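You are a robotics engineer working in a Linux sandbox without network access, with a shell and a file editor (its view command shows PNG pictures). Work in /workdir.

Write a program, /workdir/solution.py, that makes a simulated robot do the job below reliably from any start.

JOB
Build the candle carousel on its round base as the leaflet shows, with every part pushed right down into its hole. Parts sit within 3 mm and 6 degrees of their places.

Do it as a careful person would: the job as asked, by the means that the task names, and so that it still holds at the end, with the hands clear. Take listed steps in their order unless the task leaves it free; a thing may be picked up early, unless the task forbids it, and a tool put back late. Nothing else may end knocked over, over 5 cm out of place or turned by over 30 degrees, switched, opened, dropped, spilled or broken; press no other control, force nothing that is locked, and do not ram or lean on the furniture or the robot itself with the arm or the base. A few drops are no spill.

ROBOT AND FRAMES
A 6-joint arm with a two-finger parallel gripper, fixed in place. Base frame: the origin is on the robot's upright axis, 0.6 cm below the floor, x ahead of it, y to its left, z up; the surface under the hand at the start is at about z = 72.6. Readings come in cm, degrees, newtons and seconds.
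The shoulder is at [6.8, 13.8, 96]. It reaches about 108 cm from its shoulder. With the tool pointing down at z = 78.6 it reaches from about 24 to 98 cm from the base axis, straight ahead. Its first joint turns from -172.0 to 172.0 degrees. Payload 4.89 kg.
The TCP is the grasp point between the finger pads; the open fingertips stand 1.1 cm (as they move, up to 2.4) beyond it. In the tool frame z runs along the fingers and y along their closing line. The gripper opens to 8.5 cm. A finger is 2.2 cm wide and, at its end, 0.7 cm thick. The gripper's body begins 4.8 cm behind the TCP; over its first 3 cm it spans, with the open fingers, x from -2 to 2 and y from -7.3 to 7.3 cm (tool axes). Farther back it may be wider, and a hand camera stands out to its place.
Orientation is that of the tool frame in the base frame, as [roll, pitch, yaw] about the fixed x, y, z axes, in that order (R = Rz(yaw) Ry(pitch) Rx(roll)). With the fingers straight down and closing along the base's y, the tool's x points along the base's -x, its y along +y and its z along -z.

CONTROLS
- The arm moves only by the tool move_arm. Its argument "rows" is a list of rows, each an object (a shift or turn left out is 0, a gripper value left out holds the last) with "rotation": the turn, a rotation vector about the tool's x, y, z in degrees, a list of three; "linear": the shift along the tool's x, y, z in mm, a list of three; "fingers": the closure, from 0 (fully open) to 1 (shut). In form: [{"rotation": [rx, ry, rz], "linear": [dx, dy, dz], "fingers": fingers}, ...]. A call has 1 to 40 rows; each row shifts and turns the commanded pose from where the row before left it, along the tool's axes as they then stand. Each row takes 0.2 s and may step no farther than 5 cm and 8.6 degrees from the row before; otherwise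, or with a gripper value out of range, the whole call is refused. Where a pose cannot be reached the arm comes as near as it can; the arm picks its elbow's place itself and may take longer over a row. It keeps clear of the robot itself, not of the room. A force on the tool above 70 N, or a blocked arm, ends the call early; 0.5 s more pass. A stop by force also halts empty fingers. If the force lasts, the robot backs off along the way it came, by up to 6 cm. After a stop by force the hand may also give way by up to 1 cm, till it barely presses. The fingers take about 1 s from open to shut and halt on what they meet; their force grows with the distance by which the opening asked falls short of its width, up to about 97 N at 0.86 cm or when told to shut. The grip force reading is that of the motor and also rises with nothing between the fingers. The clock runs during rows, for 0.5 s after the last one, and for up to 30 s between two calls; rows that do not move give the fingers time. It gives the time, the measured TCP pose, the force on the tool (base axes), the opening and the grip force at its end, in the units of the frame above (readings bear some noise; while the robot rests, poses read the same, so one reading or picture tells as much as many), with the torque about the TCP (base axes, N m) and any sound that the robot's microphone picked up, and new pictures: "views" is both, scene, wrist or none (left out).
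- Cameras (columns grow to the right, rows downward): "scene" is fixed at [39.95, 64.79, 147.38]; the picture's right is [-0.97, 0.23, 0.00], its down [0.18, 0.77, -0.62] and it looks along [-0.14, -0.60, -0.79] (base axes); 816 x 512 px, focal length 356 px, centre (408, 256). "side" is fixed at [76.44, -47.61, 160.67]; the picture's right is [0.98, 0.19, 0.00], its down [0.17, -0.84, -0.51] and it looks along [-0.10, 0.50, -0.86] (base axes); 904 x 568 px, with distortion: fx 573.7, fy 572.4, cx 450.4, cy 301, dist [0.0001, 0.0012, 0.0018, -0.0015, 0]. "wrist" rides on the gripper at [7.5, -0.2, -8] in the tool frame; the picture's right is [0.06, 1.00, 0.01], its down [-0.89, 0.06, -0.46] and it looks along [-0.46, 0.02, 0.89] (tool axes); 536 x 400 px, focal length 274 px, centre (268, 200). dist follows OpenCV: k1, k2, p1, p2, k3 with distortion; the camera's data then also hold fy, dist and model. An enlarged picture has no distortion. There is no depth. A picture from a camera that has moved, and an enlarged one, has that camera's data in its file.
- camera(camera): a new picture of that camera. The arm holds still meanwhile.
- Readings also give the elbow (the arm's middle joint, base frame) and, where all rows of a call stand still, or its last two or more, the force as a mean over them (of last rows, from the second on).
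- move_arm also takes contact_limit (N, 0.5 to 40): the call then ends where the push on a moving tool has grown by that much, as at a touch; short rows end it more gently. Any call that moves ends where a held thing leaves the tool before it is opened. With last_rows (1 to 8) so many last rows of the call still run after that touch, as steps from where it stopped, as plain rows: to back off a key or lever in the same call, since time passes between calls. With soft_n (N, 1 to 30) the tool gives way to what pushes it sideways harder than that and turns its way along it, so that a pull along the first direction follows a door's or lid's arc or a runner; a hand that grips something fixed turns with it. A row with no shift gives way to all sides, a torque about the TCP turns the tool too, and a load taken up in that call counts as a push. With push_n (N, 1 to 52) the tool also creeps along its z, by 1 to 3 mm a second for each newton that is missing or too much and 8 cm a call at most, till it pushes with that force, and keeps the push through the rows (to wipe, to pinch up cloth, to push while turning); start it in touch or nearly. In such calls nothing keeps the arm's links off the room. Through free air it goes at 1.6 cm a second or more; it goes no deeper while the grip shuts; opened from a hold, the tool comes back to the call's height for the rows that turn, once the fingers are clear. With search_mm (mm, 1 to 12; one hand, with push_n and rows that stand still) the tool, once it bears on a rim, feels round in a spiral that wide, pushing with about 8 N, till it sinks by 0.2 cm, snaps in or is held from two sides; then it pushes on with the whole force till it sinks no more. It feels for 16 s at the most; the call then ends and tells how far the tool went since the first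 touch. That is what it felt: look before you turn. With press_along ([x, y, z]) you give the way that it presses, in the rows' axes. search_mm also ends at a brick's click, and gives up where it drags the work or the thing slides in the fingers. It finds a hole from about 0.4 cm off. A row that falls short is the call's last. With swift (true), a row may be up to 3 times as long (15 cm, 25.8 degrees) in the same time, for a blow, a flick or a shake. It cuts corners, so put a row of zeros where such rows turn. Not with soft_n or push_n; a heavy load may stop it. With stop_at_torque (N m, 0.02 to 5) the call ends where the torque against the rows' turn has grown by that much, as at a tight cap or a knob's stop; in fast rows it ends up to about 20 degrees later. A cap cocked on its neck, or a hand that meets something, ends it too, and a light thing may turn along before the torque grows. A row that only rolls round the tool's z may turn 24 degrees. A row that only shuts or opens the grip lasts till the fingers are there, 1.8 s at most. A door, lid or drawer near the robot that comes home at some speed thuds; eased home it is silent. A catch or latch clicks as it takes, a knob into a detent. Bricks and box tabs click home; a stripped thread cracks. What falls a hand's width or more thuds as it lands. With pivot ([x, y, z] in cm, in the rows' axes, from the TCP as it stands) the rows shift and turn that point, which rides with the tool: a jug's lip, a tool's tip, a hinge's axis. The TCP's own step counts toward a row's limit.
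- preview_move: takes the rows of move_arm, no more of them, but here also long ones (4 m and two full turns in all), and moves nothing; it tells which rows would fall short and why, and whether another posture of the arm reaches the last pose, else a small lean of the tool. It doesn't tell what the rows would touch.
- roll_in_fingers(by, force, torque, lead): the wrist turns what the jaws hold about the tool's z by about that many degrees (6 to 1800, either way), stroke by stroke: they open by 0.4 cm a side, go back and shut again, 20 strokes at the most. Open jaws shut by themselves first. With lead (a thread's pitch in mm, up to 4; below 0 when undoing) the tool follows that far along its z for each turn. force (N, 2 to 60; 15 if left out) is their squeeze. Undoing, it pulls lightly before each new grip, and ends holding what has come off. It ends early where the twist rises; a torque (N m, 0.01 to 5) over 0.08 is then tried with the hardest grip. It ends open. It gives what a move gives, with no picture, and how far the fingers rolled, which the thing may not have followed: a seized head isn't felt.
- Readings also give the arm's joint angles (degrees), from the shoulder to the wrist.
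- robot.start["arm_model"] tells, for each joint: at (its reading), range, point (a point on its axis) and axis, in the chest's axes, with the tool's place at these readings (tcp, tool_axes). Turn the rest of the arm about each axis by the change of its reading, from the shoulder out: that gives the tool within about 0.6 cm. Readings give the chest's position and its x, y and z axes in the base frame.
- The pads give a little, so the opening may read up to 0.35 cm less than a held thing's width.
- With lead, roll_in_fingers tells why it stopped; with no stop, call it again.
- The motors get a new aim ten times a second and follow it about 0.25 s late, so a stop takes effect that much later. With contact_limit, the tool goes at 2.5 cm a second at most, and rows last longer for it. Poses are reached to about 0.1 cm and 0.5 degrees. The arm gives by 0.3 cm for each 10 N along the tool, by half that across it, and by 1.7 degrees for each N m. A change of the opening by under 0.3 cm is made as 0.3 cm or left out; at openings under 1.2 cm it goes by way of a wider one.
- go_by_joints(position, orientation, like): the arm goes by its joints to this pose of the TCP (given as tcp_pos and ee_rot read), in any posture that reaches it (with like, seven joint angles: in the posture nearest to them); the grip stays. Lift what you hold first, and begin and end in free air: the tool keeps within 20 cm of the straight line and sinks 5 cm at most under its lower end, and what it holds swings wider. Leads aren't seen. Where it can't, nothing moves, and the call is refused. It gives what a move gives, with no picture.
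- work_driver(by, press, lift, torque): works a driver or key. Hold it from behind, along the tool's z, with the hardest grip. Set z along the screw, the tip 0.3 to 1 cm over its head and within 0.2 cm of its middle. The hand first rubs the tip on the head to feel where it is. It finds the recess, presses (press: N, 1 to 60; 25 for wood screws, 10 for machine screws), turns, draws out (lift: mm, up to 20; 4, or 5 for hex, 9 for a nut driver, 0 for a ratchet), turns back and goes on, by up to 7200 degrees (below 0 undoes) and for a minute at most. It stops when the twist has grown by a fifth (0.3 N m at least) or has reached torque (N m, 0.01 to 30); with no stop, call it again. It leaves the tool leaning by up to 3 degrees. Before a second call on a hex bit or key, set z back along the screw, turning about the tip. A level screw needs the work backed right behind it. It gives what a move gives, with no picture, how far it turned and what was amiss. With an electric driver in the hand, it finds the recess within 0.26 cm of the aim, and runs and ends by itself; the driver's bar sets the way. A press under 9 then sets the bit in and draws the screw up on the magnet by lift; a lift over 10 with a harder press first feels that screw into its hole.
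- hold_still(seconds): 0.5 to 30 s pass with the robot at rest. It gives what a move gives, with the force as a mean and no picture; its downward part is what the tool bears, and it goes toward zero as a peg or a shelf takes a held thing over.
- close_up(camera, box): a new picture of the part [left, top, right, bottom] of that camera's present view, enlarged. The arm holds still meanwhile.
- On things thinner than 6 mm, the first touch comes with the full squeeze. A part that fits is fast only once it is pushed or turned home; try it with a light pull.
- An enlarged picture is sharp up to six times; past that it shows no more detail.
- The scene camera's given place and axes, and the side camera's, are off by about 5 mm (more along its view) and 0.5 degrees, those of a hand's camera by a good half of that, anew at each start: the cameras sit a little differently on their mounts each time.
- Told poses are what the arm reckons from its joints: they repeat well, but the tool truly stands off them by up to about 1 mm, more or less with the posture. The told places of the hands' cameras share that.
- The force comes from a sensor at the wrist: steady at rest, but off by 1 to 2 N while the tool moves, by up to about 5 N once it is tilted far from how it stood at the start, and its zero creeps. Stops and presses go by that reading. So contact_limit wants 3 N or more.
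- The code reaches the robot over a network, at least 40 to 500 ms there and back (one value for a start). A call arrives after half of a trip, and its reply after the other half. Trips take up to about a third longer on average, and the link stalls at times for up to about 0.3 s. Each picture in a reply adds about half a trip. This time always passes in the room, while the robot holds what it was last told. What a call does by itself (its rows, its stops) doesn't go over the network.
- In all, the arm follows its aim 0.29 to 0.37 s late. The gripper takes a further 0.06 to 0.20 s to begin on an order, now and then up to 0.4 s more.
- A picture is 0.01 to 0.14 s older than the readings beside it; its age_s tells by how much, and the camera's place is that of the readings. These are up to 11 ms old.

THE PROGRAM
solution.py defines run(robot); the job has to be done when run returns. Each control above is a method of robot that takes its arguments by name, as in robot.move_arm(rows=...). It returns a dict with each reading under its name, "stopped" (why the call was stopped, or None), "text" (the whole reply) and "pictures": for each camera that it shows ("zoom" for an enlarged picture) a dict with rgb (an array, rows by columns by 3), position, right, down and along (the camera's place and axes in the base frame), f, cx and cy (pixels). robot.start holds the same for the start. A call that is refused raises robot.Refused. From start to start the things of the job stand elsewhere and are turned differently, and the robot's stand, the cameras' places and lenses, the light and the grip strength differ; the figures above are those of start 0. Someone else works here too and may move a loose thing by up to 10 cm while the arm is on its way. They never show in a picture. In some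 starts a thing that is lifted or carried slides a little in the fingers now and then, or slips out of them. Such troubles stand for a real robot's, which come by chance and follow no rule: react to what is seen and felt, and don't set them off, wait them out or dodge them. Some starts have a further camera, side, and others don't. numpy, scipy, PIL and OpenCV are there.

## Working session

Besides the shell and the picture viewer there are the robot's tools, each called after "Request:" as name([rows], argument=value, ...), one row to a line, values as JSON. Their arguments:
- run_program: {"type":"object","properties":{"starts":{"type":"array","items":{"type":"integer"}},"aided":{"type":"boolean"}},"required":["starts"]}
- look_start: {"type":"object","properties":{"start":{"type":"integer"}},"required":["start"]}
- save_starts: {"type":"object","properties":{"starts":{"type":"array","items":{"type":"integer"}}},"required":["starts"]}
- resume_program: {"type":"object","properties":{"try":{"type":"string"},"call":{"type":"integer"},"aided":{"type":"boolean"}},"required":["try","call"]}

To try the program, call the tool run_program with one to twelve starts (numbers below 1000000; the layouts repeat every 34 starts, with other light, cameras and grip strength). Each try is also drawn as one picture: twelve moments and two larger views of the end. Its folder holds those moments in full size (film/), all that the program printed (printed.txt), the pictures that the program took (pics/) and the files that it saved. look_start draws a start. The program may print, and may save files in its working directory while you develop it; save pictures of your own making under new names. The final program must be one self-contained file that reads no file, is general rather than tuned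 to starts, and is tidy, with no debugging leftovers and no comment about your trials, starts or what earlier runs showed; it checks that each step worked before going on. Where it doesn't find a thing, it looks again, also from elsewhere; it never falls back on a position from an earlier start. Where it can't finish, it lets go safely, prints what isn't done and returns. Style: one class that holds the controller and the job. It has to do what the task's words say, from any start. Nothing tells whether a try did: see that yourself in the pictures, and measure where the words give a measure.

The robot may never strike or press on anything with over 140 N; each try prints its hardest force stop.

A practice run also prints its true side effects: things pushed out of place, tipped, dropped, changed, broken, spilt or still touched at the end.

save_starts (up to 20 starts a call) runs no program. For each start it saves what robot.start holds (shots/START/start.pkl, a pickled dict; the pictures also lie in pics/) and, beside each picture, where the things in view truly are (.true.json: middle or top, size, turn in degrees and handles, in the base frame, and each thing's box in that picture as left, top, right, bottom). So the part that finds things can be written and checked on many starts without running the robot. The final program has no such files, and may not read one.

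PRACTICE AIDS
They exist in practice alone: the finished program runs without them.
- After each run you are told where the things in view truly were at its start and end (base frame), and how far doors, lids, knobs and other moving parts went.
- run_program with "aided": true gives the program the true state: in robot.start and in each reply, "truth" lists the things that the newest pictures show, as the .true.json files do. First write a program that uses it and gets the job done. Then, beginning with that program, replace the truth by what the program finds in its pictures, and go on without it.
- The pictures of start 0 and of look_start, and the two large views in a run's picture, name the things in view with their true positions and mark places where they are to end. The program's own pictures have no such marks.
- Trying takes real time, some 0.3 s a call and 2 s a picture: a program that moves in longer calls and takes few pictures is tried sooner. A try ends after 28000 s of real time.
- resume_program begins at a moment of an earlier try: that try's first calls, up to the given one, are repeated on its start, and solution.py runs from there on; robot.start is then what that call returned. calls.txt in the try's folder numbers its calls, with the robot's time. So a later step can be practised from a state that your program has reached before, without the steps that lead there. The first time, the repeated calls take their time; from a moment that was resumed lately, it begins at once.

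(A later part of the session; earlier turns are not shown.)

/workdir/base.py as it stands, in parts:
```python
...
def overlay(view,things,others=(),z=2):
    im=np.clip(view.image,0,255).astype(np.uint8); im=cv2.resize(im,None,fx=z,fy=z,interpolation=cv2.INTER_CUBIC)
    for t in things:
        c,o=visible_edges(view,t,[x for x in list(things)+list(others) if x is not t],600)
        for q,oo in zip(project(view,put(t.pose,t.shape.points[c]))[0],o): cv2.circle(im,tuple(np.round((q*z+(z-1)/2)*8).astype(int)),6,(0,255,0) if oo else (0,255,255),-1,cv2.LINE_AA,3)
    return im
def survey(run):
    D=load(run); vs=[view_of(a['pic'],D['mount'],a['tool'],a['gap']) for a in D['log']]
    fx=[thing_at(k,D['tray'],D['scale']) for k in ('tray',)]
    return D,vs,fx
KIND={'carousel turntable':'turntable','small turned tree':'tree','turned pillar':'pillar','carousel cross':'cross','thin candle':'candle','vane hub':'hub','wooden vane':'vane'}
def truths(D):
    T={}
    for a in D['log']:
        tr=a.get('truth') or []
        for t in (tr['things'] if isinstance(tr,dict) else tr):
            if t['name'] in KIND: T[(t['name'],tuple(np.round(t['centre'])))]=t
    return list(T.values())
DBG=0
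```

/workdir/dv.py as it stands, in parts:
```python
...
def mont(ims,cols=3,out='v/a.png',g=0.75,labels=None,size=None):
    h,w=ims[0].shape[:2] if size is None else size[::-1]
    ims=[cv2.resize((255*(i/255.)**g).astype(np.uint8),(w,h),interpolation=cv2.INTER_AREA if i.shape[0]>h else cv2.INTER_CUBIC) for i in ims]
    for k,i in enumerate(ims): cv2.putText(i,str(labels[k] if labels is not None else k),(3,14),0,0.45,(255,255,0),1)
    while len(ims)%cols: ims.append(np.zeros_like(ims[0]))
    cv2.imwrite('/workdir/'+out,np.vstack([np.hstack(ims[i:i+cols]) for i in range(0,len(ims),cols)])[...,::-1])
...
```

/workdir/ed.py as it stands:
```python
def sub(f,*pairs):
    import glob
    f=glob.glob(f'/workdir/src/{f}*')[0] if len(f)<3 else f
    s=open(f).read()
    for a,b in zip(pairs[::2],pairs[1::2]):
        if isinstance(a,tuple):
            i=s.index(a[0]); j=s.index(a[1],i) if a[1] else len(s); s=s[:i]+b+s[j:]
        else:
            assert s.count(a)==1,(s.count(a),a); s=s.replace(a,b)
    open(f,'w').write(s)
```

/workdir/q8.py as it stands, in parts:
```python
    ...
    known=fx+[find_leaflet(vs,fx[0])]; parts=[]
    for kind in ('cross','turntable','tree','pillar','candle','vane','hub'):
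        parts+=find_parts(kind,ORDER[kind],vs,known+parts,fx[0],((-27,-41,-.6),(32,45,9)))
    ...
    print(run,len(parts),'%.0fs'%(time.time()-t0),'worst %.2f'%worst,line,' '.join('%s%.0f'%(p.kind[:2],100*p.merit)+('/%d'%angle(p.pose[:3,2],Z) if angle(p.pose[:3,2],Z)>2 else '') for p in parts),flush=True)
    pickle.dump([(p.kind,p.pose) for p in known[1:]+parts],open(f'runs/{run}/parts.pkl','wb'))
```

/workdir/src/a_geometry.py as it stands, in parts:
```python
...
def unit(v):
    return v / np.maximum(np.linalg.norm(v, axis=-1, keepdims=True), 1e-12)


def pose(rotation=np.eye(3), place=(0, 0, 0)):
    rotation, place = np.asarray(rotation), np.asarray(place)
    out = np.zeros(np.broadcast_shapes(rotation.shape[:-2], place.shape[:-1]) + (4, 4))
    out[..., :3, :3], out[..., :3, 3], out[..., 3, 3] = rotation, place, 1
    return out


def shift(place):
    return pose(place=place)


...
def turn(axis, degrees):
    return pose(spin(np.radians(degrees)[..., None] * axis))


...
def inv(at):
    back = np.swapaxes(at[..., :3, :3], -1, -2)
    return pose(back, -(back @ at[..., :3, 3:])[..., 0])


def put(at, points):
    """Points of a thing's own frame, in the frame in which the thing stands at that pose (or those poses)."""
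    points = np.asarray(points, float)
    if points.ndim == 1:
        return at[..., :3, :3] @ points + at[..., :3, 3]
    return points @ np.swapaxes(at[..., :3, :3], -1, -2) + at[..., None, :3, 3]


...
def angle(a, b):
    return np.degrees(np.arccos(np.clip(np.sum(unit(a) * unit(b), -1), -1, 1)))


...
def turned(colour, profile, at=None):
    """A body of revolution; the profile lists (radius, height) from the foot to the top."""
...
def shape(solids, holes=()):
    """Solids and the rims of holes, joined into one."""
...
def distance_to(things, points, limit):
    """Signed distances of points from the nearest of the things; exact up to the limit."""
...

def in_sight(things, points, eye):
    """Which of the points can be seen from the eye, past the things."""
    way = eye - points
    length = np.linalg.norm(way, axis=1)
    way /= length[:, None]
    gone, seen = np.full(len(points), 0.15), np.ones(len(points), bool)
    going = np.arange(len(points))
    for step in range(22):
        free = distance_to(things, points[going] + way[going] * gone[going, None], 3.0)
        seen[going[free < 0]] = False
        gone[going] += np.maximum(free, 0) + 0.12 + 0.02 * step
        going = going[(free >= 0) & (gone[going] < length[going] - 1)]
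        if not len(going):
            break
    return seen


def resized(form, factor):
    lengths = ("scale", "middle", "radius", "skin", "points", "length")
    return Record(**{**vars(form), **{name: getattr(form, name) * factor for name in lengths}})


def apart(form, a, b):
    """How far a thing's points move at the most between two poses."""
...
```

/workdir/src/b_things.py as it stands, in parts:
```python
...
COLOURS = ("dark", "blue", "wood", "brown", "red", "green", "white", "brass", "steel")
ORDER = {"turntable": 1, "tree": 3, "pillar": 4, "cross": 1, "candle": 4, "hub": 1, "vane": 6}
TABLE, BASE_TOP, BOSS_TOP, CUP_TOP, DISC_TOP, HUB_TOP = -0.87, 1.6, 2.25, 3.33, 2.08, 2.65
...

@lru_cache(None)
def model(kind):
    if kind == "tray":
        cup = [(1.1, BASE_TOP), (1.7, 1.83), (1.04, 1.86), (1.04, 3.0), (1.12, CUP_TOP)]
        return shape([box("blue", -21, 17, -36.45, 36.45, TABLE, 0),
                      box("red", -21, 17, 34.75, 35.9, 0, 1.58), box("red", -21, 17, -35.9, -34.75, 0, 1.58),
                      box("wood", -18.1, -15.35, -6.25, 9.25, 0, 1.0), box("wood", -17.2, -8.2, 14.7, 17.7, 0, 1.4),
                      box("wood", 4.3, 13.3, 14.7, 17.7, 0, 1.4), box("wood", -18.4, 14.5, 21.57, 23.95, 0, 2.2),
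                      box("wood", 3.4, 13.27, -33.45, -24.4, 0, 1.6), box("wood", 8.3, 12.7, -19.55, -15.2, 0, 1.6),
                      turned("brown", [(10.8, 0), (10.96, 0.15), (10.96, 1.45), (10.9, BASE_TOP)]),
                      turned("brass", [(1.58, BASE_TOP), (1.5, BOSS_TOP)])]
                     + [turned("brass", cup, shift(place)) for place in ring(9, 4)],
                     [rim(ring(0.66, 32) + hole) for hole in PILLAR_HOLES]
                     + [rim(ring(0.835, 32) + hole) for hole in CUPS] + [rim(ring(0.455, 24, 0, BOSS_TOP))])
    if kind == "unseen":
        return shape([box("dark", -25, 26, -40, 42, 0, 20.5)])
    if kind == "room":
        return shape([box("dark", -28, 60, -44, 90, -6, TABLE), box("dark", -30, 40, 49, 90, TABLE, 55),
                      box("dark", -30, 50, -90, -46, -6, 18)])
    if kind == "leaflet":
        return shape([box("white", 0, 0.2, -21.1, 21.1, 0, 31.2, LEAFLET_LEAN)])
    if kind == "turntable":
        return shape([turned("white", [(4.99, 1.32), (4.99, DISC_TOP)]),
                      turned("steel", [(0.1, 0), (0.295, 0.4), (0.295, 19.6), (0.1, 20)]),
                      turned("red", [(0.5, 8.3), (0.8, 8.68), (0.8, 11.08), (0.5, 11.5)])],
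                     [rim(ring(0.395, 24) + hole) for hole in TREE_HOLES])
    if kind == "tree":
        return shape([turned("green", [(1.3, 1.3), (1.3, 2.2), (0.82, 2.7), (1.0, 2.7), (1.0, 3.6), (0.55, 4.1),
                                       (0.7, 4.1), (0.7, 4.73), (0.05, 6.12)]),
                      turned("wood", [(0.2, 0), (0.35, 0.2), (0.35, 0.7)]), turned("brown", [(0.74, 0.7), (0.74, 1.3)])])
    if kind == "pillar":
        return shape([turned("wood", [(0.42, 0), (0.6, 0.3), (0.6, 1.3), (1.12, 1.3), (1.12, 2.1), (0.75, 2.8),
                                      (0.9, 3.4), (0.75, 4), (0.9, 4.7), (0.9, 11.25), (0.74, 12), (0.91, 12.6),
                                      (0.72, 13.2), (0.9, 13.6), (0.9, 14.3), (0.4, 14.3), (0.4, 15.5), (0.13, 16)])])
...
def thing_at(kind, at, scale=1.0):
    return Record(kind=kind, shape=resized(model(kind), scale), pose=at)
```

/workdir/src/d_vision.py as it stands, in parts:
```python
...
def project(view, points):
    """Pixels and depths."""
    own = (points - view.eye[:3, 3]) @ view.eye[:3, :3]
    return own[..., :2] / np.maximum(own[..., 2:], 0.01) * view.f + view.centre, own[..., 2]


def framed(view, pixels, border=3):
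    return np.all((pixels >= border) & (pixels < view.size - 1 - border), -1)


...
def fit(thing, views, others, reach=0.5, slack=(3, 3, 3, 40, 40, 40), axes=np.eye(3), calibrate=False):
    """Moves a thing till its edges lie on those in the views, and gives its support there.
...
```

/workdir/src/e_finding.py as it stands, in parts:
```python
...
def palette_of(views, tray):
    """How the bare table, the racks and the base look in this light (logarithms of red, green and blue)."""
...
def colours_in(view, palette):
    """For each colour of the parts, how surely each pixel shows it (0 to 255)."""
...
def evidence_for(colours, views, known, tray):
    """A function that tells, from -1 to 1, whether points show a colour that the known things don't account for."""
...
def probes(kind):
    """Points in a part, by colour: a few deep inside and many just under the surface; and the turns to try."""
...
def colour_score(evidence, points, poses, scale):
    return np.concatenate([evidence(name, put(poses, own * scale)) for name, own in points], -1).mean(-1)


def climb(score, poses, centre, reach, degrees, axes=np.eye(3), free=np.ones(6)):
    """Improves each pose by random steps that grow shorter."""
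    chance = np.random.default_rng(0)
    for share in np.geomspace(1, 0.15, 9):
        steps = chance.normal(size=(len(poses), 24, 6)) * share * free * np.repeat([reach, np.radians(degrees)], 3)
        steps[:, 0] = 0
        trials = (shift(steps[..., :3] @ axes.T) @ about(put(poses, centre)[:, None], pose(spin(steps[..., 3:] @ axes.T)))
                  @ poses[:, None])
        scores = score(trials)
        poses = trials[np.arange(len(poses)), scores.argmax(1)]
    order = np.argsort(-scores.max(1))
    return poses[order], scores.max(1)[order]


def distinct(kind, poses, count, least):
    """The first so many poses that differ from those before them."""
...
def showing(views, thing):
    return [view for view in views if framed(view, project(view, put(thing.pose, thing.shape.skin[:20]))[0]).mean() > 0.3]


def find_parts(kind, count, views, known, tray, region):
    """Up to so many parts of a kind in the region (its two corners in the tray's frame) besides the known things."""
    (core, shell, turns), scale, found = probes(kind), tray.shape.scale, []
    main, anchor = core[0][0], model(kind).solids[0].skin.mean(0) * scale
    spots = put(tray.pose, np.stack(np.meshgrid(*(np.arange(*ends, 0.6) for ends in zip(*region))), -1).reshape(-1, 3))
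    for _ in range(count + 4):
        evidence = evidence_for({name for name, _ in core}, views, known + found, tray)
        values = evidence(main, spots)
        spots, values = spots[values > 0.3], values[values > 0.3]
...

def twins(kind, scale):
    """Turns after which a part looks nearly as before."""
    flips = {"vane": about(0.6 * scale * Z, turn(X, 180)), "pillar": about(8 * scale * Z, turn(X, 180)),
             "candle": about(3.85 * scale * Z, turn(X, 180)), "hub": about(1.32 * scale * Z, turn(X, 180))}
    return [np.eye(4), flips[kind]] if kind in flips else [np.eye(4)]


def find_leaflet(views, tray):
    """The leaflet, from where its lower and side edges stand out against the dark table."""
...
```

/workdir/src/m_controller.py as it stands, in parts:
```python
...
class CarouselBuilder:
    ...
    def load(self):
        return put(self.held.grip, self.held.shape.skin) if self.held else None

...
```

View /workdir/v/a.png

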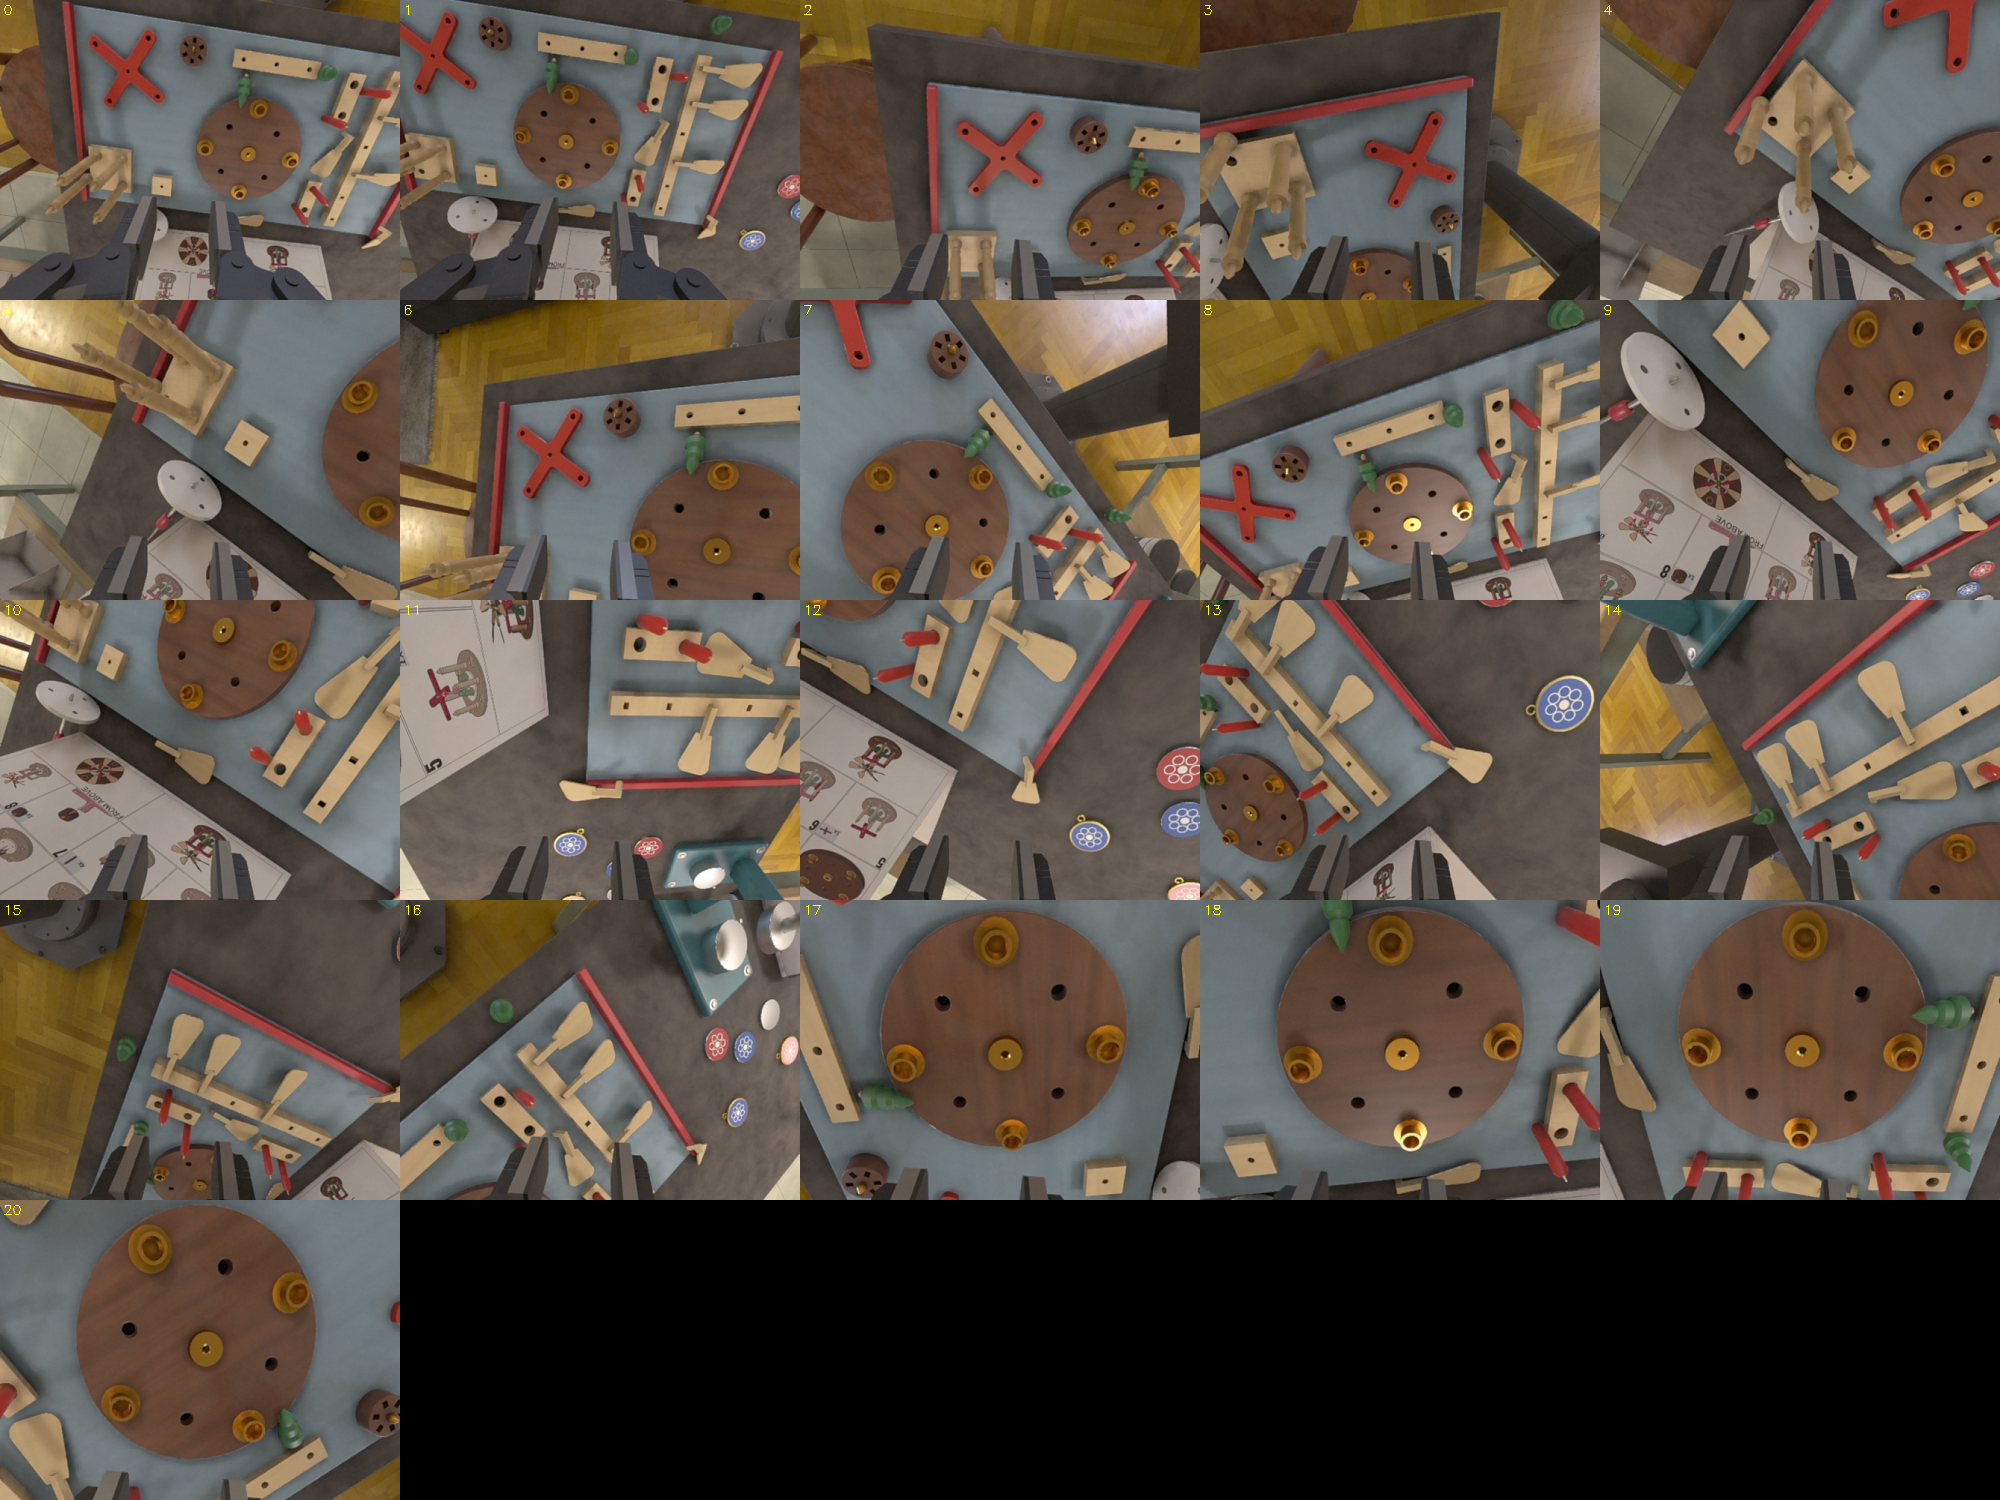

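```bash
cd /workdir && cat > q10.py <<'E'
from base import *
D,vs,fx=survey('012_start17'); pal=palette_of(vs,fx[0]); s=D['scale']
for v in vs: v.colours=colours_in(v,pal)
known=fx+[find_leaflet(vs,fx[0])]
t0=time.time(); ev=evidence_for({'red','green','wood','brown','white'},vs,known,fx[0]); print(time.time()-t0)
for t in truths(D):
    kd=KIND[t['name']]
    if t['tilt']>0: continue
    c=dict(candle=4*Z).get(kd,model(kd).middle)*s
    p=thing_at(kd,shift(t['centre'])@turn(Z,t['yaw'])@shift(-c),s)
    core,shell,_=probes(kd)
    a=colour_score(ev,core,p.pose,s),colour_score(ev,shell,p.pose,s)
    t0=time.time(); r=fit(p,showing(vs,p),known,.3); dt=time.time()-t0
    print(kd,np.round(a,2),np.round([colour_score(ev,core,p.pose,s),colour_score(ev,shell,p.pose,s),r.support,dt],2),len(showing(vs,p)),[(n,len(q)) for n,q in shell])
E
python3 q10.py
```

```text
0.14996862411499023
tree [0.34 0.41] [0.34 0.41 0.55 0.11] 6 [('green', 52), ('brown', 18)]
tree [0.34 0.39] [0.34 0.41 0.52 0.25] 9 [('green', 52), ('brown', 18)]
pillar [0.24 0.27] [0.24 0.25 0.5  0.25] 9 [('wood', 70)]
pillar [0.46 0.48] [0.5  0.49 0.57 0.09] 7 [('wood', 70)]
pillar [0.09 0.16] [0.12 0.17 0.5  0.1 ] 8 [('wood', 70)]
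pillar [0.39 0.3 ] [0.38 0.3  0.56 0.08] 7 [('wood', 70)]
cross [0.87 0.57] [0.87 0.59 0.72 0.31] 7 [('red', 35), ('red', 35)]
candle [0.89 0.75] [0.89 0.73 0.67 0.16] 8 [('red', 70)]
candle [0.87 0.69] [0.88 0.72 0.7  0.17] 10 [('red', 70)]
candle [0.94 0.7 ] [0.94 0.71 0.75 0.17] 15 [('red', 70)]
candle [0.89 0.71] [0.89 0.72 0.68 0.16] 13 [('red', 70)]
hub [0.66 0.39] [0.7  0.38 0.64 0.13] 10 [('brown', 70)]
```

```bash
cd /workdir && cat > q11.py <<'E'
from base import *
ims=[]
for run in sys.argv[1:]:
    D,vs,fx=survey(run); pal=palette_of(vs,fx[0]); s=D['scale']
    for i in (0,3,5,7):
        v=vs[i]; c=colours_in(v,pal)
        im=np.zeros(v.image.shape)
        for n,rgb in dict(red=(255,0,0),green=(0,255,0),wood=(200,200,0),brown=(0,0,255),white=(255,255,255)).items(): im+=c[COLOURS.index(n)][...,None]/255*np.array(rgb)
        ims+=[v.image.astype(np.uint8),np.clip(im,0,255).astype(np.uint8)]
mont(ims,4,size=(400,300),g=.85)
E
python3 q11.py 012_start17 012_start6
```

```text
(no output)
```

View /workdir/v/a.png

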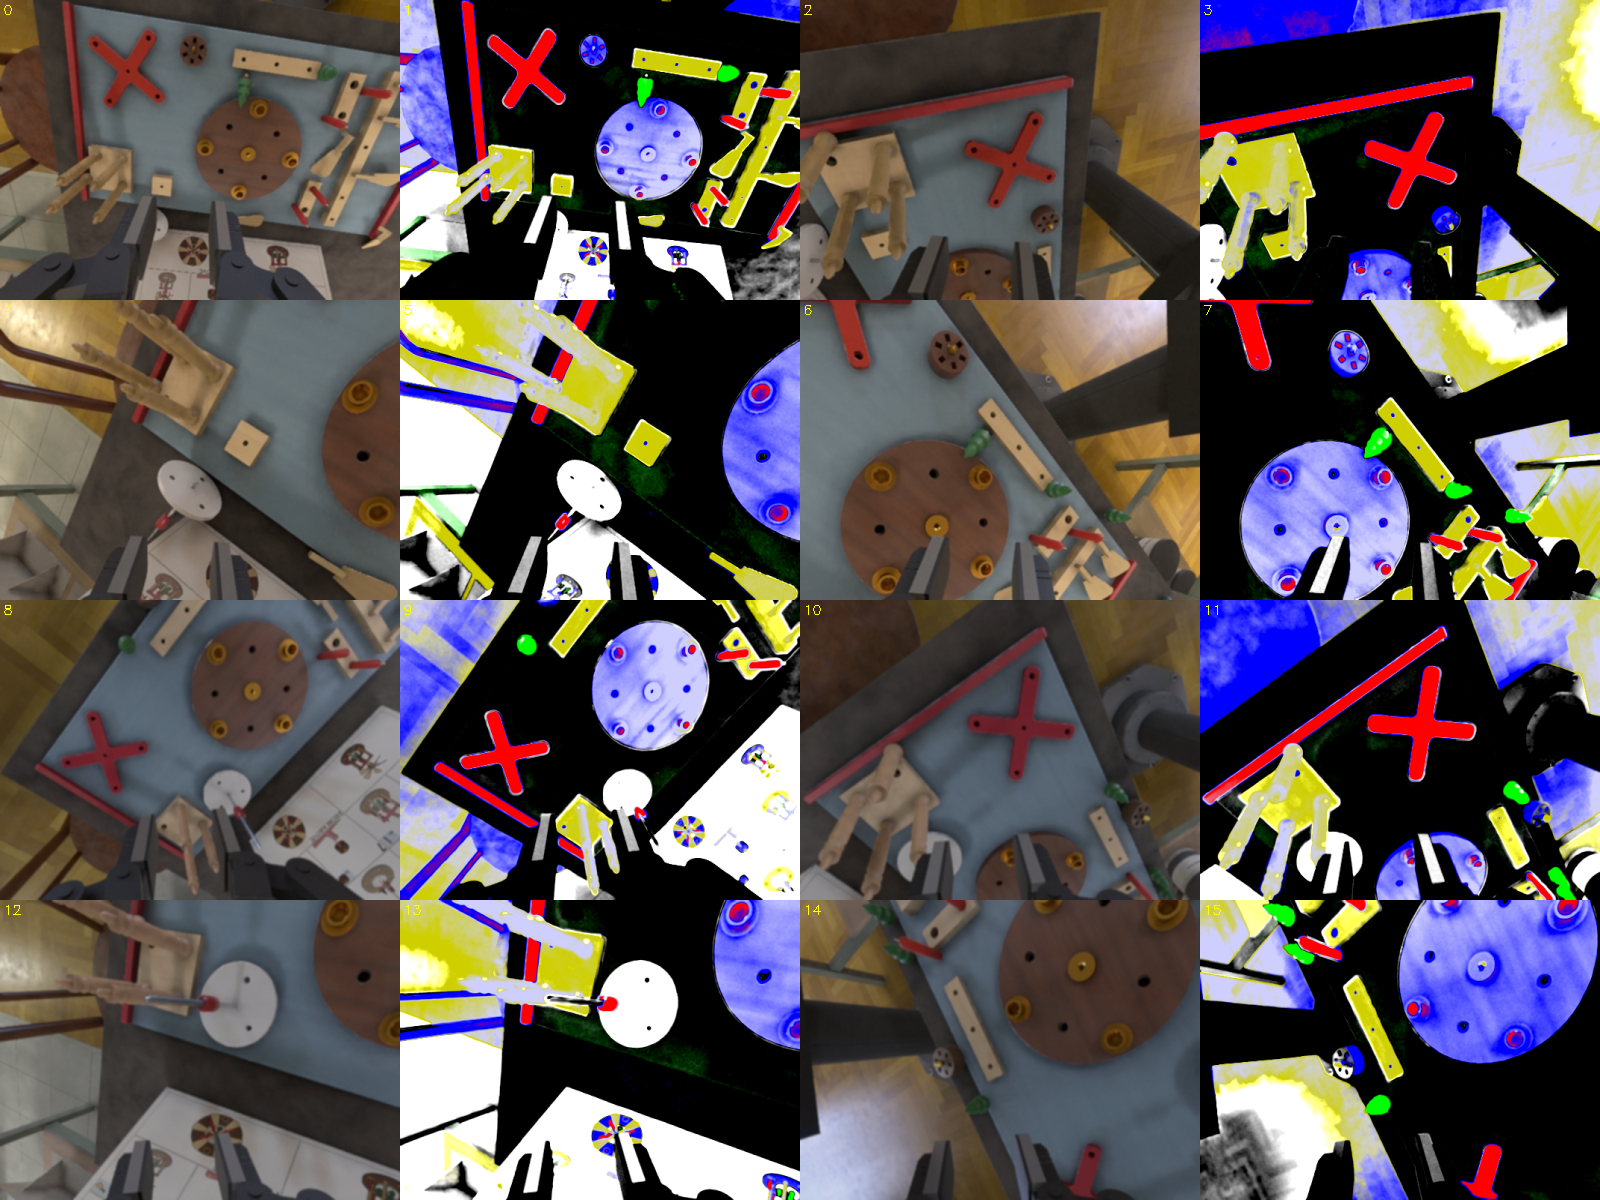

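```bash
cd /workdir && cat > e1.py <<'E'
from ed import sub
sub('e',('@lru_cache(None)\ndef probes','def climb'),'''@lru_cache(None)
def probes(kind):
    """Points of a part with their colours and weights: a few deep inside, and pairs on both sides of its surface."""
    solids = [s for s in model(kind).solids if s.colour in (model(kind).solids[0].colour, "red")][:2]
    sizes = np.array([np.linalg.norm(s.high - s.low) for s in solids])
    core, shell = [], []
    for s, share in zip(solids, sizes / sizes.sum()):
        points = s.skin[:round(50 * share)]
        edges = s.edges[np.linalg.norm(s.edges[:, :3] - points[:, None], axis=2).argmin(1)]
        inward = s.skin.mean(0) - points
        outward = unit(unit(edges[:, 6:9] + edges[:, 9:12]) - 0.5 * unit(inward))
        core.append((s.colour, (points + 0.3 * inward)[:round(10 * share)], share))
        shell += [(s.colour, points - 0.2 * outward, share), (s.colour, points + 0.6 * outward, -0.4 * share)]
    return core, shell


@lru_cache(None)
def turns_of(kind, upright):
    """The ways in which a part may be turned."""
    if kind == "vane":
        pitches, rolls = ([4], [0]) if upright else (range(-36, 37, 12), range(0, 360, 20))
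        yaw, pitch, roll = np.array(list(product(range(0, 360, 10), pitches, rolls))).T
        return turn(Z, yaw) @ turn(Y, pitch) @ turn(X, roll)
    heights = np.linspace(1, -1, 400)[:1 if upright else 100 if kind == "cross" else 400]
    leans = turn(Z, np.arange(len(heights)) * 137.5) @ turn(Y, np.degrees(np.arccos(heights)))
    return (leans[:, None] @ turn(Z, np.arange(0, 90 if kind == "cross" else 1, 9))).reshape(-1, 4, 4)


def colour_score(evidence, points, poses, scale):
    return sum(weight * evidence(name, put(poses, own * scale)).mean(-1) for name, own, weight in points)


''',('def find_parts','def twins'),'''def find_parts(kind, count, upright, views, known, spots):
    """Up to so many parts of a kind about those spots, besides the known things, of which the tray is the first."""
    (core, shell), turns, tray, found = probes(kind), turns_of(kind, upright), known[0], []
    scale, free = tray.shape.scale, np.array([1, 1, 1, not upright, not upright, 1])
    anchor, evidence = model(kind).solids[0].skin.mean(0) * scale, None

    def score(poses):
        sunk = TABLE - put(inv(tray.pose) @ poses, model(kind).skin[:16] * scale)[..., 2].min(-1)
        return colour_score(evidence, shell, poses, scale) - 0.3 * np.maximum(sunk - 0.2, 0)

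    for _ in range(count + 5):
        if evidence is None:
            evidence = evidence_for({name for name, *_ in core}, views, known + found, tray)
            values = evidence(core[0][0], spots)
            spots, values = spots[values > 0.1], values[values > 0.1]
        if len(spots) < 3:
            break
        seeds = np.argsort(-values)[:6000]
        if len(seeds) * len(turns) > 200000:
            crowd = (np.linalg.norm(spots[seeds[:1500], None] - spots[seeds[:1500]], axis=2) < 1.6) @ values[seeds[:1500]] ** 3
            away = np.linalg.norm(spots - spots[seeds[crowd.argmax()]], axis=1) * (not upright)
            seeds = np.argsort(away / model(kind).radius - values)[:200000 // len(turns)]
        poses = (shift(spots[seeds])[:, None] @ (turns @ shift(-anchor))).reshape(-1, 4, 4)
        poses = poses[np.argsort(-colour_score(evidence, core, poses, scale))[:3000]]
        poses = poses[np.argsort(-score(poses))]
        poses, scores = climb(score, poses[distinct(kind, poses, 6 if upright else 20, 1.0)], anchor, 0.35, 7, free=free)
        trials = []
        for index in distinct(kind, poses, 1 if upright else 4, 0.7):
            if scores[index] > max(scores[0] - 0.15, 0.1):
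                trials += [thing_at(kind, poses[index] @ flip, scale) for flip in twins(kind, scale)[:2 - upright]]
        for trial in trials:
            trial.merit = fit(trial, showing(views, trial)[-10:], known + found, 0.7).support
            trial.merit += 0.5 * score(trial.pose) - 0.02 * (trial.pose[2, 2] < -0.9)
        part = max(trials, key=lambda trial: trial.merit, default=None)
        DBG and print(kind, upright, scores[0].round(2), put(inv(tray.pose) @ poses[0], anchor).round(1), np.round([t.merit for t in trials], 2), part and np.round([score(part.pose), angle(part.pose[:3, 2], Z)], 2))
        if part and part.merit > 0.65 and (not upright or angle(part.pose[:3, 2], Z) < 8):
            found, evidence = found + [part], None
        else:
            others = np.linalg.norm(spots - put(poses[0], anchor), axis=1) > 2.5
            spots, values = spots[others], values[others]
        if len(found) == count or not trials and upright:
            break
    return found


''')
sub('a',('def in_sight','def resized'),'''def in_sight(things, points, eye):
    """Which of the points can be seen from the eye, past the things."""
    if not len(points):
        return np.zeros(0, bool)
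    way, centre = unit(eye - points), points.mean(0)
    middles = np.array([put(thing.pose, thing.shape.middle) for thing in things]) - centre
    line = eye - centre
    beside = np.linalg.norm(middles - np.clip(middles @ line / (line @ line), 0, 1)[:, None] * line, axis=1)
    beside -= np.linalg.norm(points - centre, axis=1).max()
    things = [thing for thing, gap in zip(things, beside) if gap < thing.shape.radius]
    gone, seen = np.full(len(points), 0.15), np.ones(len(points), bool)
    going, length = np.arange(len(points)), np.linalg.norm(eye - points, axis=1)
    for step in range(22):
        free = distance_to(things, points[going] + way[going] * gone[going, None], 1.0 + step)
        seen[going[free < 0]] = False
        gone[going] += np.maximum(free, 0) + 0.12 + 0.03 * step
        going = going[(free >= 0) & (gone[going] < length[going] - 1)]
        if not len(going):
            break
    return seen


''')
sub('q8.py',("    for kind in ('cross'","    line=''"),'''    spots=put(fx[0].pose,np.mgrid[-27:32:.6,-41:45:.6,-.6:9:.6].reshape(3,-1).T)
    for upright in (True,False):
      for kind in ('turntable','candle','cross','tree','pillar','vane','hub'):
        n=ORDER[kind]-sum(p.kind==kind for p in parts)
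        if n: parts+=find_parts(kind,n,upright,vs,known+parts,spots)
''')
E
python3 e1.py && python3 q8.py 1 012_start17
```

```text
turntable True 0.13 [ 20.5 -19.9   1.8] [0.14] [0.03 0.88]
turntable True 0.07 [ 20.8 -17.4   6.6] [] None
candle True 0.98 [-8.4 12.8  3.6] [1.19] [0.98 0.09]
candle True 0.99 [10.6 13.1  3.7] [1.19] [0.97 0.22]
candle True 0.97 [-13.7  17.5   3.6] [1.14] [0.94 0.42]
candle True 0.94 [ 5.7 15.3  3.7] [1.2] [0.91 0.12]
cross True 0.98 [-11.3 -23.8   0.5] [1.21] [0.97 0.09]
tree True 1.0 [-21.8  22.6   2.3] [1.05] [0.98 0.72]
tree True 0.97 [-15.4   9.7   2.9] [1.] [0.95 0.36]
tree True 0.78 [-11.9  -3.2   2.2] [0.57] [0.68 2.58]
tree True 0.77 [-11.7  -3.2   2.5] [0.59] [0.73 5.43]
tree True 0.73 [-11.5  -3.2   2.9] [0.57] [0.71 7.52]
tree True 0.75 [-11.7  -3.2   2.7] [0.59] [ 0.74 13.09]
tree True 0.75 [-11.7  -3.2   2.7] [0.59] [ 0.74 13.09]
tree True 0.75 [-11.7  -3.2   2.7] [0.59] [ 0.74 13.09]
pillar True 0.55 [ 10.7 -24.5   8. ] [0.84] [0.53 0.06]
pillar True 0.38 [ 10.1 -32.1   7.5] [0.8] [0.35 0.01]
pillar True 0.29 [  5.  -24.5   7.6] [0.63] [0.25 0.18]
pillar True 0.27 [-10.2  26.9   5.8] [0.18] [0.19 1.97]
pillar True 0.25 [-15.8  28.    5.8] [0.18] [0.14 3.47]
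pillar True 0.24 [-15.9  26.7   6.6] [0.23] [0.22 0.82]
pillar True 0.26 [-10.7  27.8   6.5] [0.19] [0.23 2.48]
pillar True 0.2 [  4.7 -29.8   6.9] [0.58] [0.16 0.  ]
pillar True 0.18 [ 0.6 27.2  5.9] [0.13] [0.1  3.48]
vane True 0.88 [ 0.9 28.   2.4] [1.15] [0.86 3.37]
vane True 0.87 [-10.   28.1   2.5] [1.17] [0.86 3.31]
vane True 0.87 [-15.5  28.    2.4] [1.15] [0.85 3.39]
vane True 0.8 [16.   4.6  0.6] [1.15] [ 0.88 11.57]
vane True 0.72 [ 0.3 16.1  1.3] [1.32] [ 1.08 31.61]
vane True 0.5 [ 2.3 15.4  0.9] [0.48] [0.45 7.84]
vane True 0.49 [-3.6 18.3  0.3] [0.45] [0.39 5.94]
vane True 0.46 [15.7  5.9  0.8] [1.16] [ 0.89 11.58]
vane True 0.43 [-0.3 17.   0.3] [0.35] [0.3  2.29]
vane True 0.28 [-3.9 16.3  2.3] [0.32] [0.29 5.45]
vane True 0.7 [15.8  4.6  1. ] [1.16] [ 0.88 11.57]
hub True 0.93 [-15.8 -12.7   1.3] [1.11] [0.94 0.2 ]
turntable False 0.68 [ 18.3 -18.6   3.8] [1.04 1.04 1.04] [  0.65 104.02]
tree False 0.91 [-10.9  -3.3   1.9] [0.99 0.99 0.99 0.98] [ 0.91 69.12]
pillar False 0.52 [-0.2 17.   1.1] [0.43 0.43 0.42 0.46 0.47 0.44 0.37 0.33] [ 0.42 96.19]
pillar False 0.45 [ 2.1 16.8  0.8] [0.42 0.34 0.39 0.32 0.4  0.38 0.43 0.45] [ 0.39 97.06]
pillar False 0.42 [-3.1 17.   1.1] [0.38 0.37 0.4  0.36 0.44 0.37 0.39 0.31] [ 0.41 74.46]
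pillar False 0.39 [15.7  1.8  2.3] [0.19 0.23 0.24 0.23 0.3  0.22 0.23 0.18] [ 0.29 54.84]
pillar False 0.41 [14.5 33.7  2.6] [0.33 0.27 0.23 0.18 0.27 0.24 0.31 0.28] [ 0.23 53.92]
pillar False 0.37 [-2.6 17.   2. ] [0.42 0.37 0.32 0.19 0.27 0.2  0.33 0.21] [ 0.39 68.68]
pillar False 0.39 [ 0.1 16.3  1.7] [0.34 0.32 0.32 0.21 0.29 0.27 0.26 0.24] [ 0.36 87.25]
vane False 1.09 [ 0.3 16.3  0.7] [1.29 1.32 1.32 1.29 1.32 1.29] [ 1.08 31.63]
vane False 0.94 [16.1  4.7  0.5] [1.09 1.15 1.15 1.09 1.15 1.1 ] [ 0.88 11.57]
vane False 0.87 [17.3 34.2  1.1] [1.03 1.12 1.12 1.03 1.03 1.12] [ 0.81 47.01]
012_start17 18 64s worst 0.10  BAD pillar 5.9 BAD pillar 5.9 ca70 ca69 ca67 ca75 cr72 tr55 tr52 pi57 pi62 va72/3 va75/3 va73/3 hu64 tu71/104 tr53/69 va78/31 va70/11 va72/46
```

```bash
cd /workdir && cat > e1.py <<'E'
from ed import sub
sub('e',('        for trial in trials:\n            trial.merit = fit','def twins'),'''        for trial in trials:
            trial.support = fit(trial, showing(views, trial)[-10:], known + found, 0.7).support
            trial.merit = trial.support + 0.5 * score(trial.pose) - 0.02 * (trial.pose[2, 2] < -0.9)
        part = max(trials, key=lambda trial: trial.merit, default=None)
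        DBG and print(kind, upright, scores[0].round(2), put(inv(tray.pose) @ poses[0], anchor).round(1), np.round([t.support for t in trials], 2), part and np.round([score(part.pose), angle(part.pose[:3, 2], Z)], 2))
        if part and part.support > 0.38 and part.merit > 0.48 and (not upright or angle(part.pose[:3, 2], Z) < 6):
            found, evidence = found + [part], None
        else:
            others = np.linalg.norm(spots - put(poses[0], anchor), axis=1) > 3.5
            spots, values, misses = spots[others], values[others], misses + 1
    return found


''','''    for _ in range(count + 5):
        if evidence''','''    while len(found) < count and misses < (2 if upright else 3):
        if evidence''','anchor, evidence = model(kind).solids[0].skin.mean(0) * scale, None','anchor, evidence, misses = model(kind).solids[0].skin.mean(0) * scale, None, 0')
sub('q8.py',("    for upright in","        n=ORD"),'''    for kind,upright in [(k,u) for u in (True,False) for k in ('turntable','candle','cross','tree','hub','vane')]+[('pillar',True),('pillar',False)]:
''')
E
python3 e1.py && (python3 q8.py 0 012_start{2,6,7,13,15} & python3 q8.py 0 012_start{17,22,26,28,31}; wait)
```

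```text
012_start2 19 32s worst 0.14  BAD pillar 5.5 tu81 ca75 ca73 ca75 ca77 cr75 tr52 tr57 tr51 hu71 va75/3 va74/3 va78/3 va77/3 va71/163 va78/29 pi66 pi50 pi51
012_start17 20 37s worst 0.10  ca70 ca69 ca67 ca75 cr72 tr55 tr52 hu64 va72/3 va75/3 va73/3 tu71/104 tr53/69 va78/31 va70/11 va72/46 pi60 pi62 pi49 pi54
012_start22 20 28s worst 0.20  tu75 ca61 ca66 ca69 ca73 cr67 tr43 tr49 tr44 hu61 va69/3 va74/3 va68/3 va73/31 va71/32 va69/6 pi55 pi55 pi49 pi48
012_start6 18 43s worst 0.23  BAD pillar 5.9 BAD pillar 7.9 tu73 ca62 ca66 ca71 ca71 cr67 tr48 tr40 tr40 va72/3 va68/3 va73/3 va69/3 va71/3 hu48/11 va73/31 pi49 pi54
012_start7 20 24s worst 0.14  tu81 ca75 ca75 ca77 ca74 cr76 tr55 tr54 tr55 hu71 va74/3 va76/3 va76/3 va72/3 va81/36 va80/36 pi60 pi62 pi55 pi57
012_start26 18 45s worst 0.17  BAD pillar 6.1 BAD pillar 6.0 ca68 ca68 ca67 ca73 cr72 tr51 tr48 tr50 hu63 va75/3 va73/3 va69/3 va71/3 tu76 va78/30 va76/29 pi53 pi54
012_start13 20 32s worst 0.15  BAD turntable 0.3 BAD pillar 0.6 ca70 ca70 ca77 ca75 cr73 tr55 tr45 tr44 hu66 va72/3 va76/3 va76/3 va73/3 tu57/2 va75/54 va79/32 pi43 pi58 pi61 pi52
012_start28 19 29s worst 0.14  BAD pillar 0.9 BAD pillar 0.6 BAD pillar 5.6 ca78 ca76 ca78 ca77 cr76 tr62 tr53 tr52 hu65 va74/3 va72/3 va74/3 va73/3 va70/3 tu76/15 va62/9 pi46 pi56 pi41
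012_start15 20 32s worst 0.17  tu76 ca70 ca73 ca73 ca72 cr70 tr49 tr45 tr49 hu62 va74/3 va74/31 va76/33 va76/31 va72/50 va71/37 pi56 pi56 pi49 pi54
012_start31 17 35s worst 0.22  BAD pillar 6.4 BAD pillar 8.5 BAD pillar 5.5 tu75 ca70 ca73 ca74 ca72 cr69 tr47 tr55 hu66 va71/3 va74/3 va70/3 tr47/114 va76/29 va72/30 va69/32 pi47
```

```bash
cd /workdir && cat > e1.py <<'E'
from ed import sub
sub('e',('        sunk = TABLE','    while len'),'''        foot = put(inv(tray.pose) @ poses, model(kind).skin[:16] * scale)[..., 2].min(-1)
        return colour_score(evidence, shell, poses, scale) - np.interp(foot, [-4, TABLE, 0.2, 2, 9], [1, 0.06, 0, 0.1, 0.3])

''','distinct(kind, poses, 6 if upright else 20, 1.0)','distinct(kind, poses, 20, 1.0 + upright)',
('        for index in distinct','        part = max'),'''        for index in distinct(kind, poses, 6, 0.7):
            if scores[index] > max(scores[0] - 0.2, 0.05):
                trials += [thing_at(kind, poses[index] @ flip, scale) for flip in twins(kind, scale)[:2 - upright]]
        for trial in trials:
            trial.support = fit(trial, showing(views, trial)[-10:], known + found, 0.7).support
            trial.merit = trial.support + 0.4 * score(trial.pose) - 0.02 * (trial.pose[2, 2] < -0.9)
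''','part.support > 0.38 and part.merit > 0.48','part.support > 0.35 and part.merit > 0.44')
E
python3 e1.py && (python3 q8.py 0 012_start{2,6,7,13,15} & python3 q8.py 0 012_start{17,22,26,28,31}; wait) | sed 's/ca[0-9]* //g'
```

```text
012_start2 19 49s worst 0.14  BAD pillar 5.5 tu81 cr75 tr57 tr53 tr50 hu71 va74/3 va71/163 va77/3 va78/3 va75/3 va78/29 pi66 pi51 pi50
012_start17 20 57s worst 0.09  cr72 tr56 tr53 hu64 tu71/104 tr52/69 va78/31 va74/3 va73/3 va72/3 va70/11 va72/46 pi60 pi63 pi50 pi54
012_start22 20 43s worst 0.15  tu75 cr67 tr49 tr43 tr44 hu61 va73/31 va74/3 va71/32 va69/3 va68/3 va69/6 pi53 pi54 pi50 pi48
012_start6 20 52s worst 0.23  tu74 cr67 tr48 tr40 tr40 hu48/11 va73/3 va73/31 va72/3 va68/3 va71/3 va69/3 pi52 pi56 pi46 pi50
012_start7 20 34s worst 0.14  tu81 cr76 tr55 tr55 tr53 hu70 va76/3 va74/3 va76/3 va72/3 va81/36 va80/36 pi62 pi60 pi55 pi57
012_start26 20 51s worst 0.17  cr72 tr51 tr48 tr49 hu63 tu78 va78/30 va73/3 va71/3 va75/3 va76/29 va69/3 pi57 pi56 pi46 pi53
012_start13 20 38s worst 0.15  tu73 cr73 tr56 tr45 tr44 hu66 va76/3 va76/3 va72/3 va73/3 va75/54 va79/32 pi62 pi58 pi58 pi51
012_start28 18 60s worst 0.14  BAD pillar 5.5 cr76 tr62 tr54 tr52 hu65 va74/3 va74/3 va73/3 va72/3 va70/3 tu76/15 pi61 pi56 pi53
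012_start15 20 42s worst 0.17  tu76 cr70 tr49 tr49 tr45 hu63 va74/31 va74/3 va76/33 va76/31 va72/50 va71/37 pi56 pi56 pi49 pi54
012_start31 19 37s worst 0.21  BAD pillar 5.5 tu76 cr69 tr55 tr47 hu66 tr47/114 va76/29 va74/3 va71/3 va72/30 va70/3 va69/32 pi51 pi46 pi47
```

```bash
cd /workdir && (python3 q8.py 1 012_start28 | grep -E '^(vane F|pillar)' & python3 q8.py 1 012_start2 | grep -E '^(pillar T)' > /tmp/o; wait; cat /tmp/o); cat > q12.py <<'E'
from base import *
ims=[]
for run in sys.argv[1:]:
    D,vs,fx=survey(run); P=[thing_at(k,p,D['scale'] if k!='leaflet' else 1) for k,p in pickle.load(open(f'runs/{run}/parts.pkl','rb'))]
    c=put(fx[0].pose,[8,-27,6])
    ims+=[overlay(v,P[1:],fx,1) for v in vs if framed(v,project(v,c)[0])][:8]
mont(ims,4,size=(400,300))
E
python3 q12.py 012_start2 012_start28
```

```text
vane False 0.36 [-22.    9.3   2.6] [0.21 0.19 0.16 0.2  0.2  0.18 0.18 0.2  0.18 0.2  0.22 0.23] [ 0.25 75.93]
vane False 0.16 [ 11.4 -25.3   6.8] [0.17 0.15 0.15 0.15 0.15 0.14 0.16 0.16 0.14 0.14 0.14 0.13] [ 0.15 84.67]
vane False 0.24 [ 10.9 -31.8   7.3] [0.2  0.19 0.16 0.16 0.17 0.17 0.17 0.15 0.17 0.17 0.2  0.23] [  0.18 104.43]
pillar True 0.51 [ 11.5 -26.    7.1] [0.59 0.58 0.48] [0.5  0.12]
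pillar True 0.49 [ 11.6 -31.5   7.5] [0.52] [0.47 0.07]
pillar True 0.23 [  5.2 -25.8   7.8] [0.53 0.26 0.18] [0.2  0.21]
pillar True -0.06 [-21.9   7.2   6.4] [] None
pillar True -0.06 [  7.5 -27.    7.4] [] None
pillar False 0.16 [-22.4   8.3   1.5] [0.15 0.17 0.15 0.17 0.17 0.18 0.16 0.16 0.16 0.18 0.15 0.15] [ 0.12 94.05]
pillar False 0.13 [-19.8   2.7   1. ] [0.16 0.21 0.19 0.18 0.16 0.15 0.12 0.12 0.18 0.19 0.1  0.09] [ 0.1  90.41]
pillar False 0.05 [-23.8   6.5   8.4] [0.11 0.11] [ 0.09 17.05]
pillar True 0.41 [ 11.6 -26.1   7.5] [0.62 0.45 0.48 0.51] [0.37 0.2 ]
pillar True 0.28 [ 12.  -31.7   7.2] [0.49 0.49 0.51 0.24 0.12 0.27] [0.22 0.03]
pillar True 0.26 [ 11.6 -31.6   7.5] [0.51 0.13 0.16] [0.24 0.21]
pillar True -0.04 [  7.8 -27.5   7.5] [] None
pillar True -0.11 [  8.5 -25.    6.5] [] None
```

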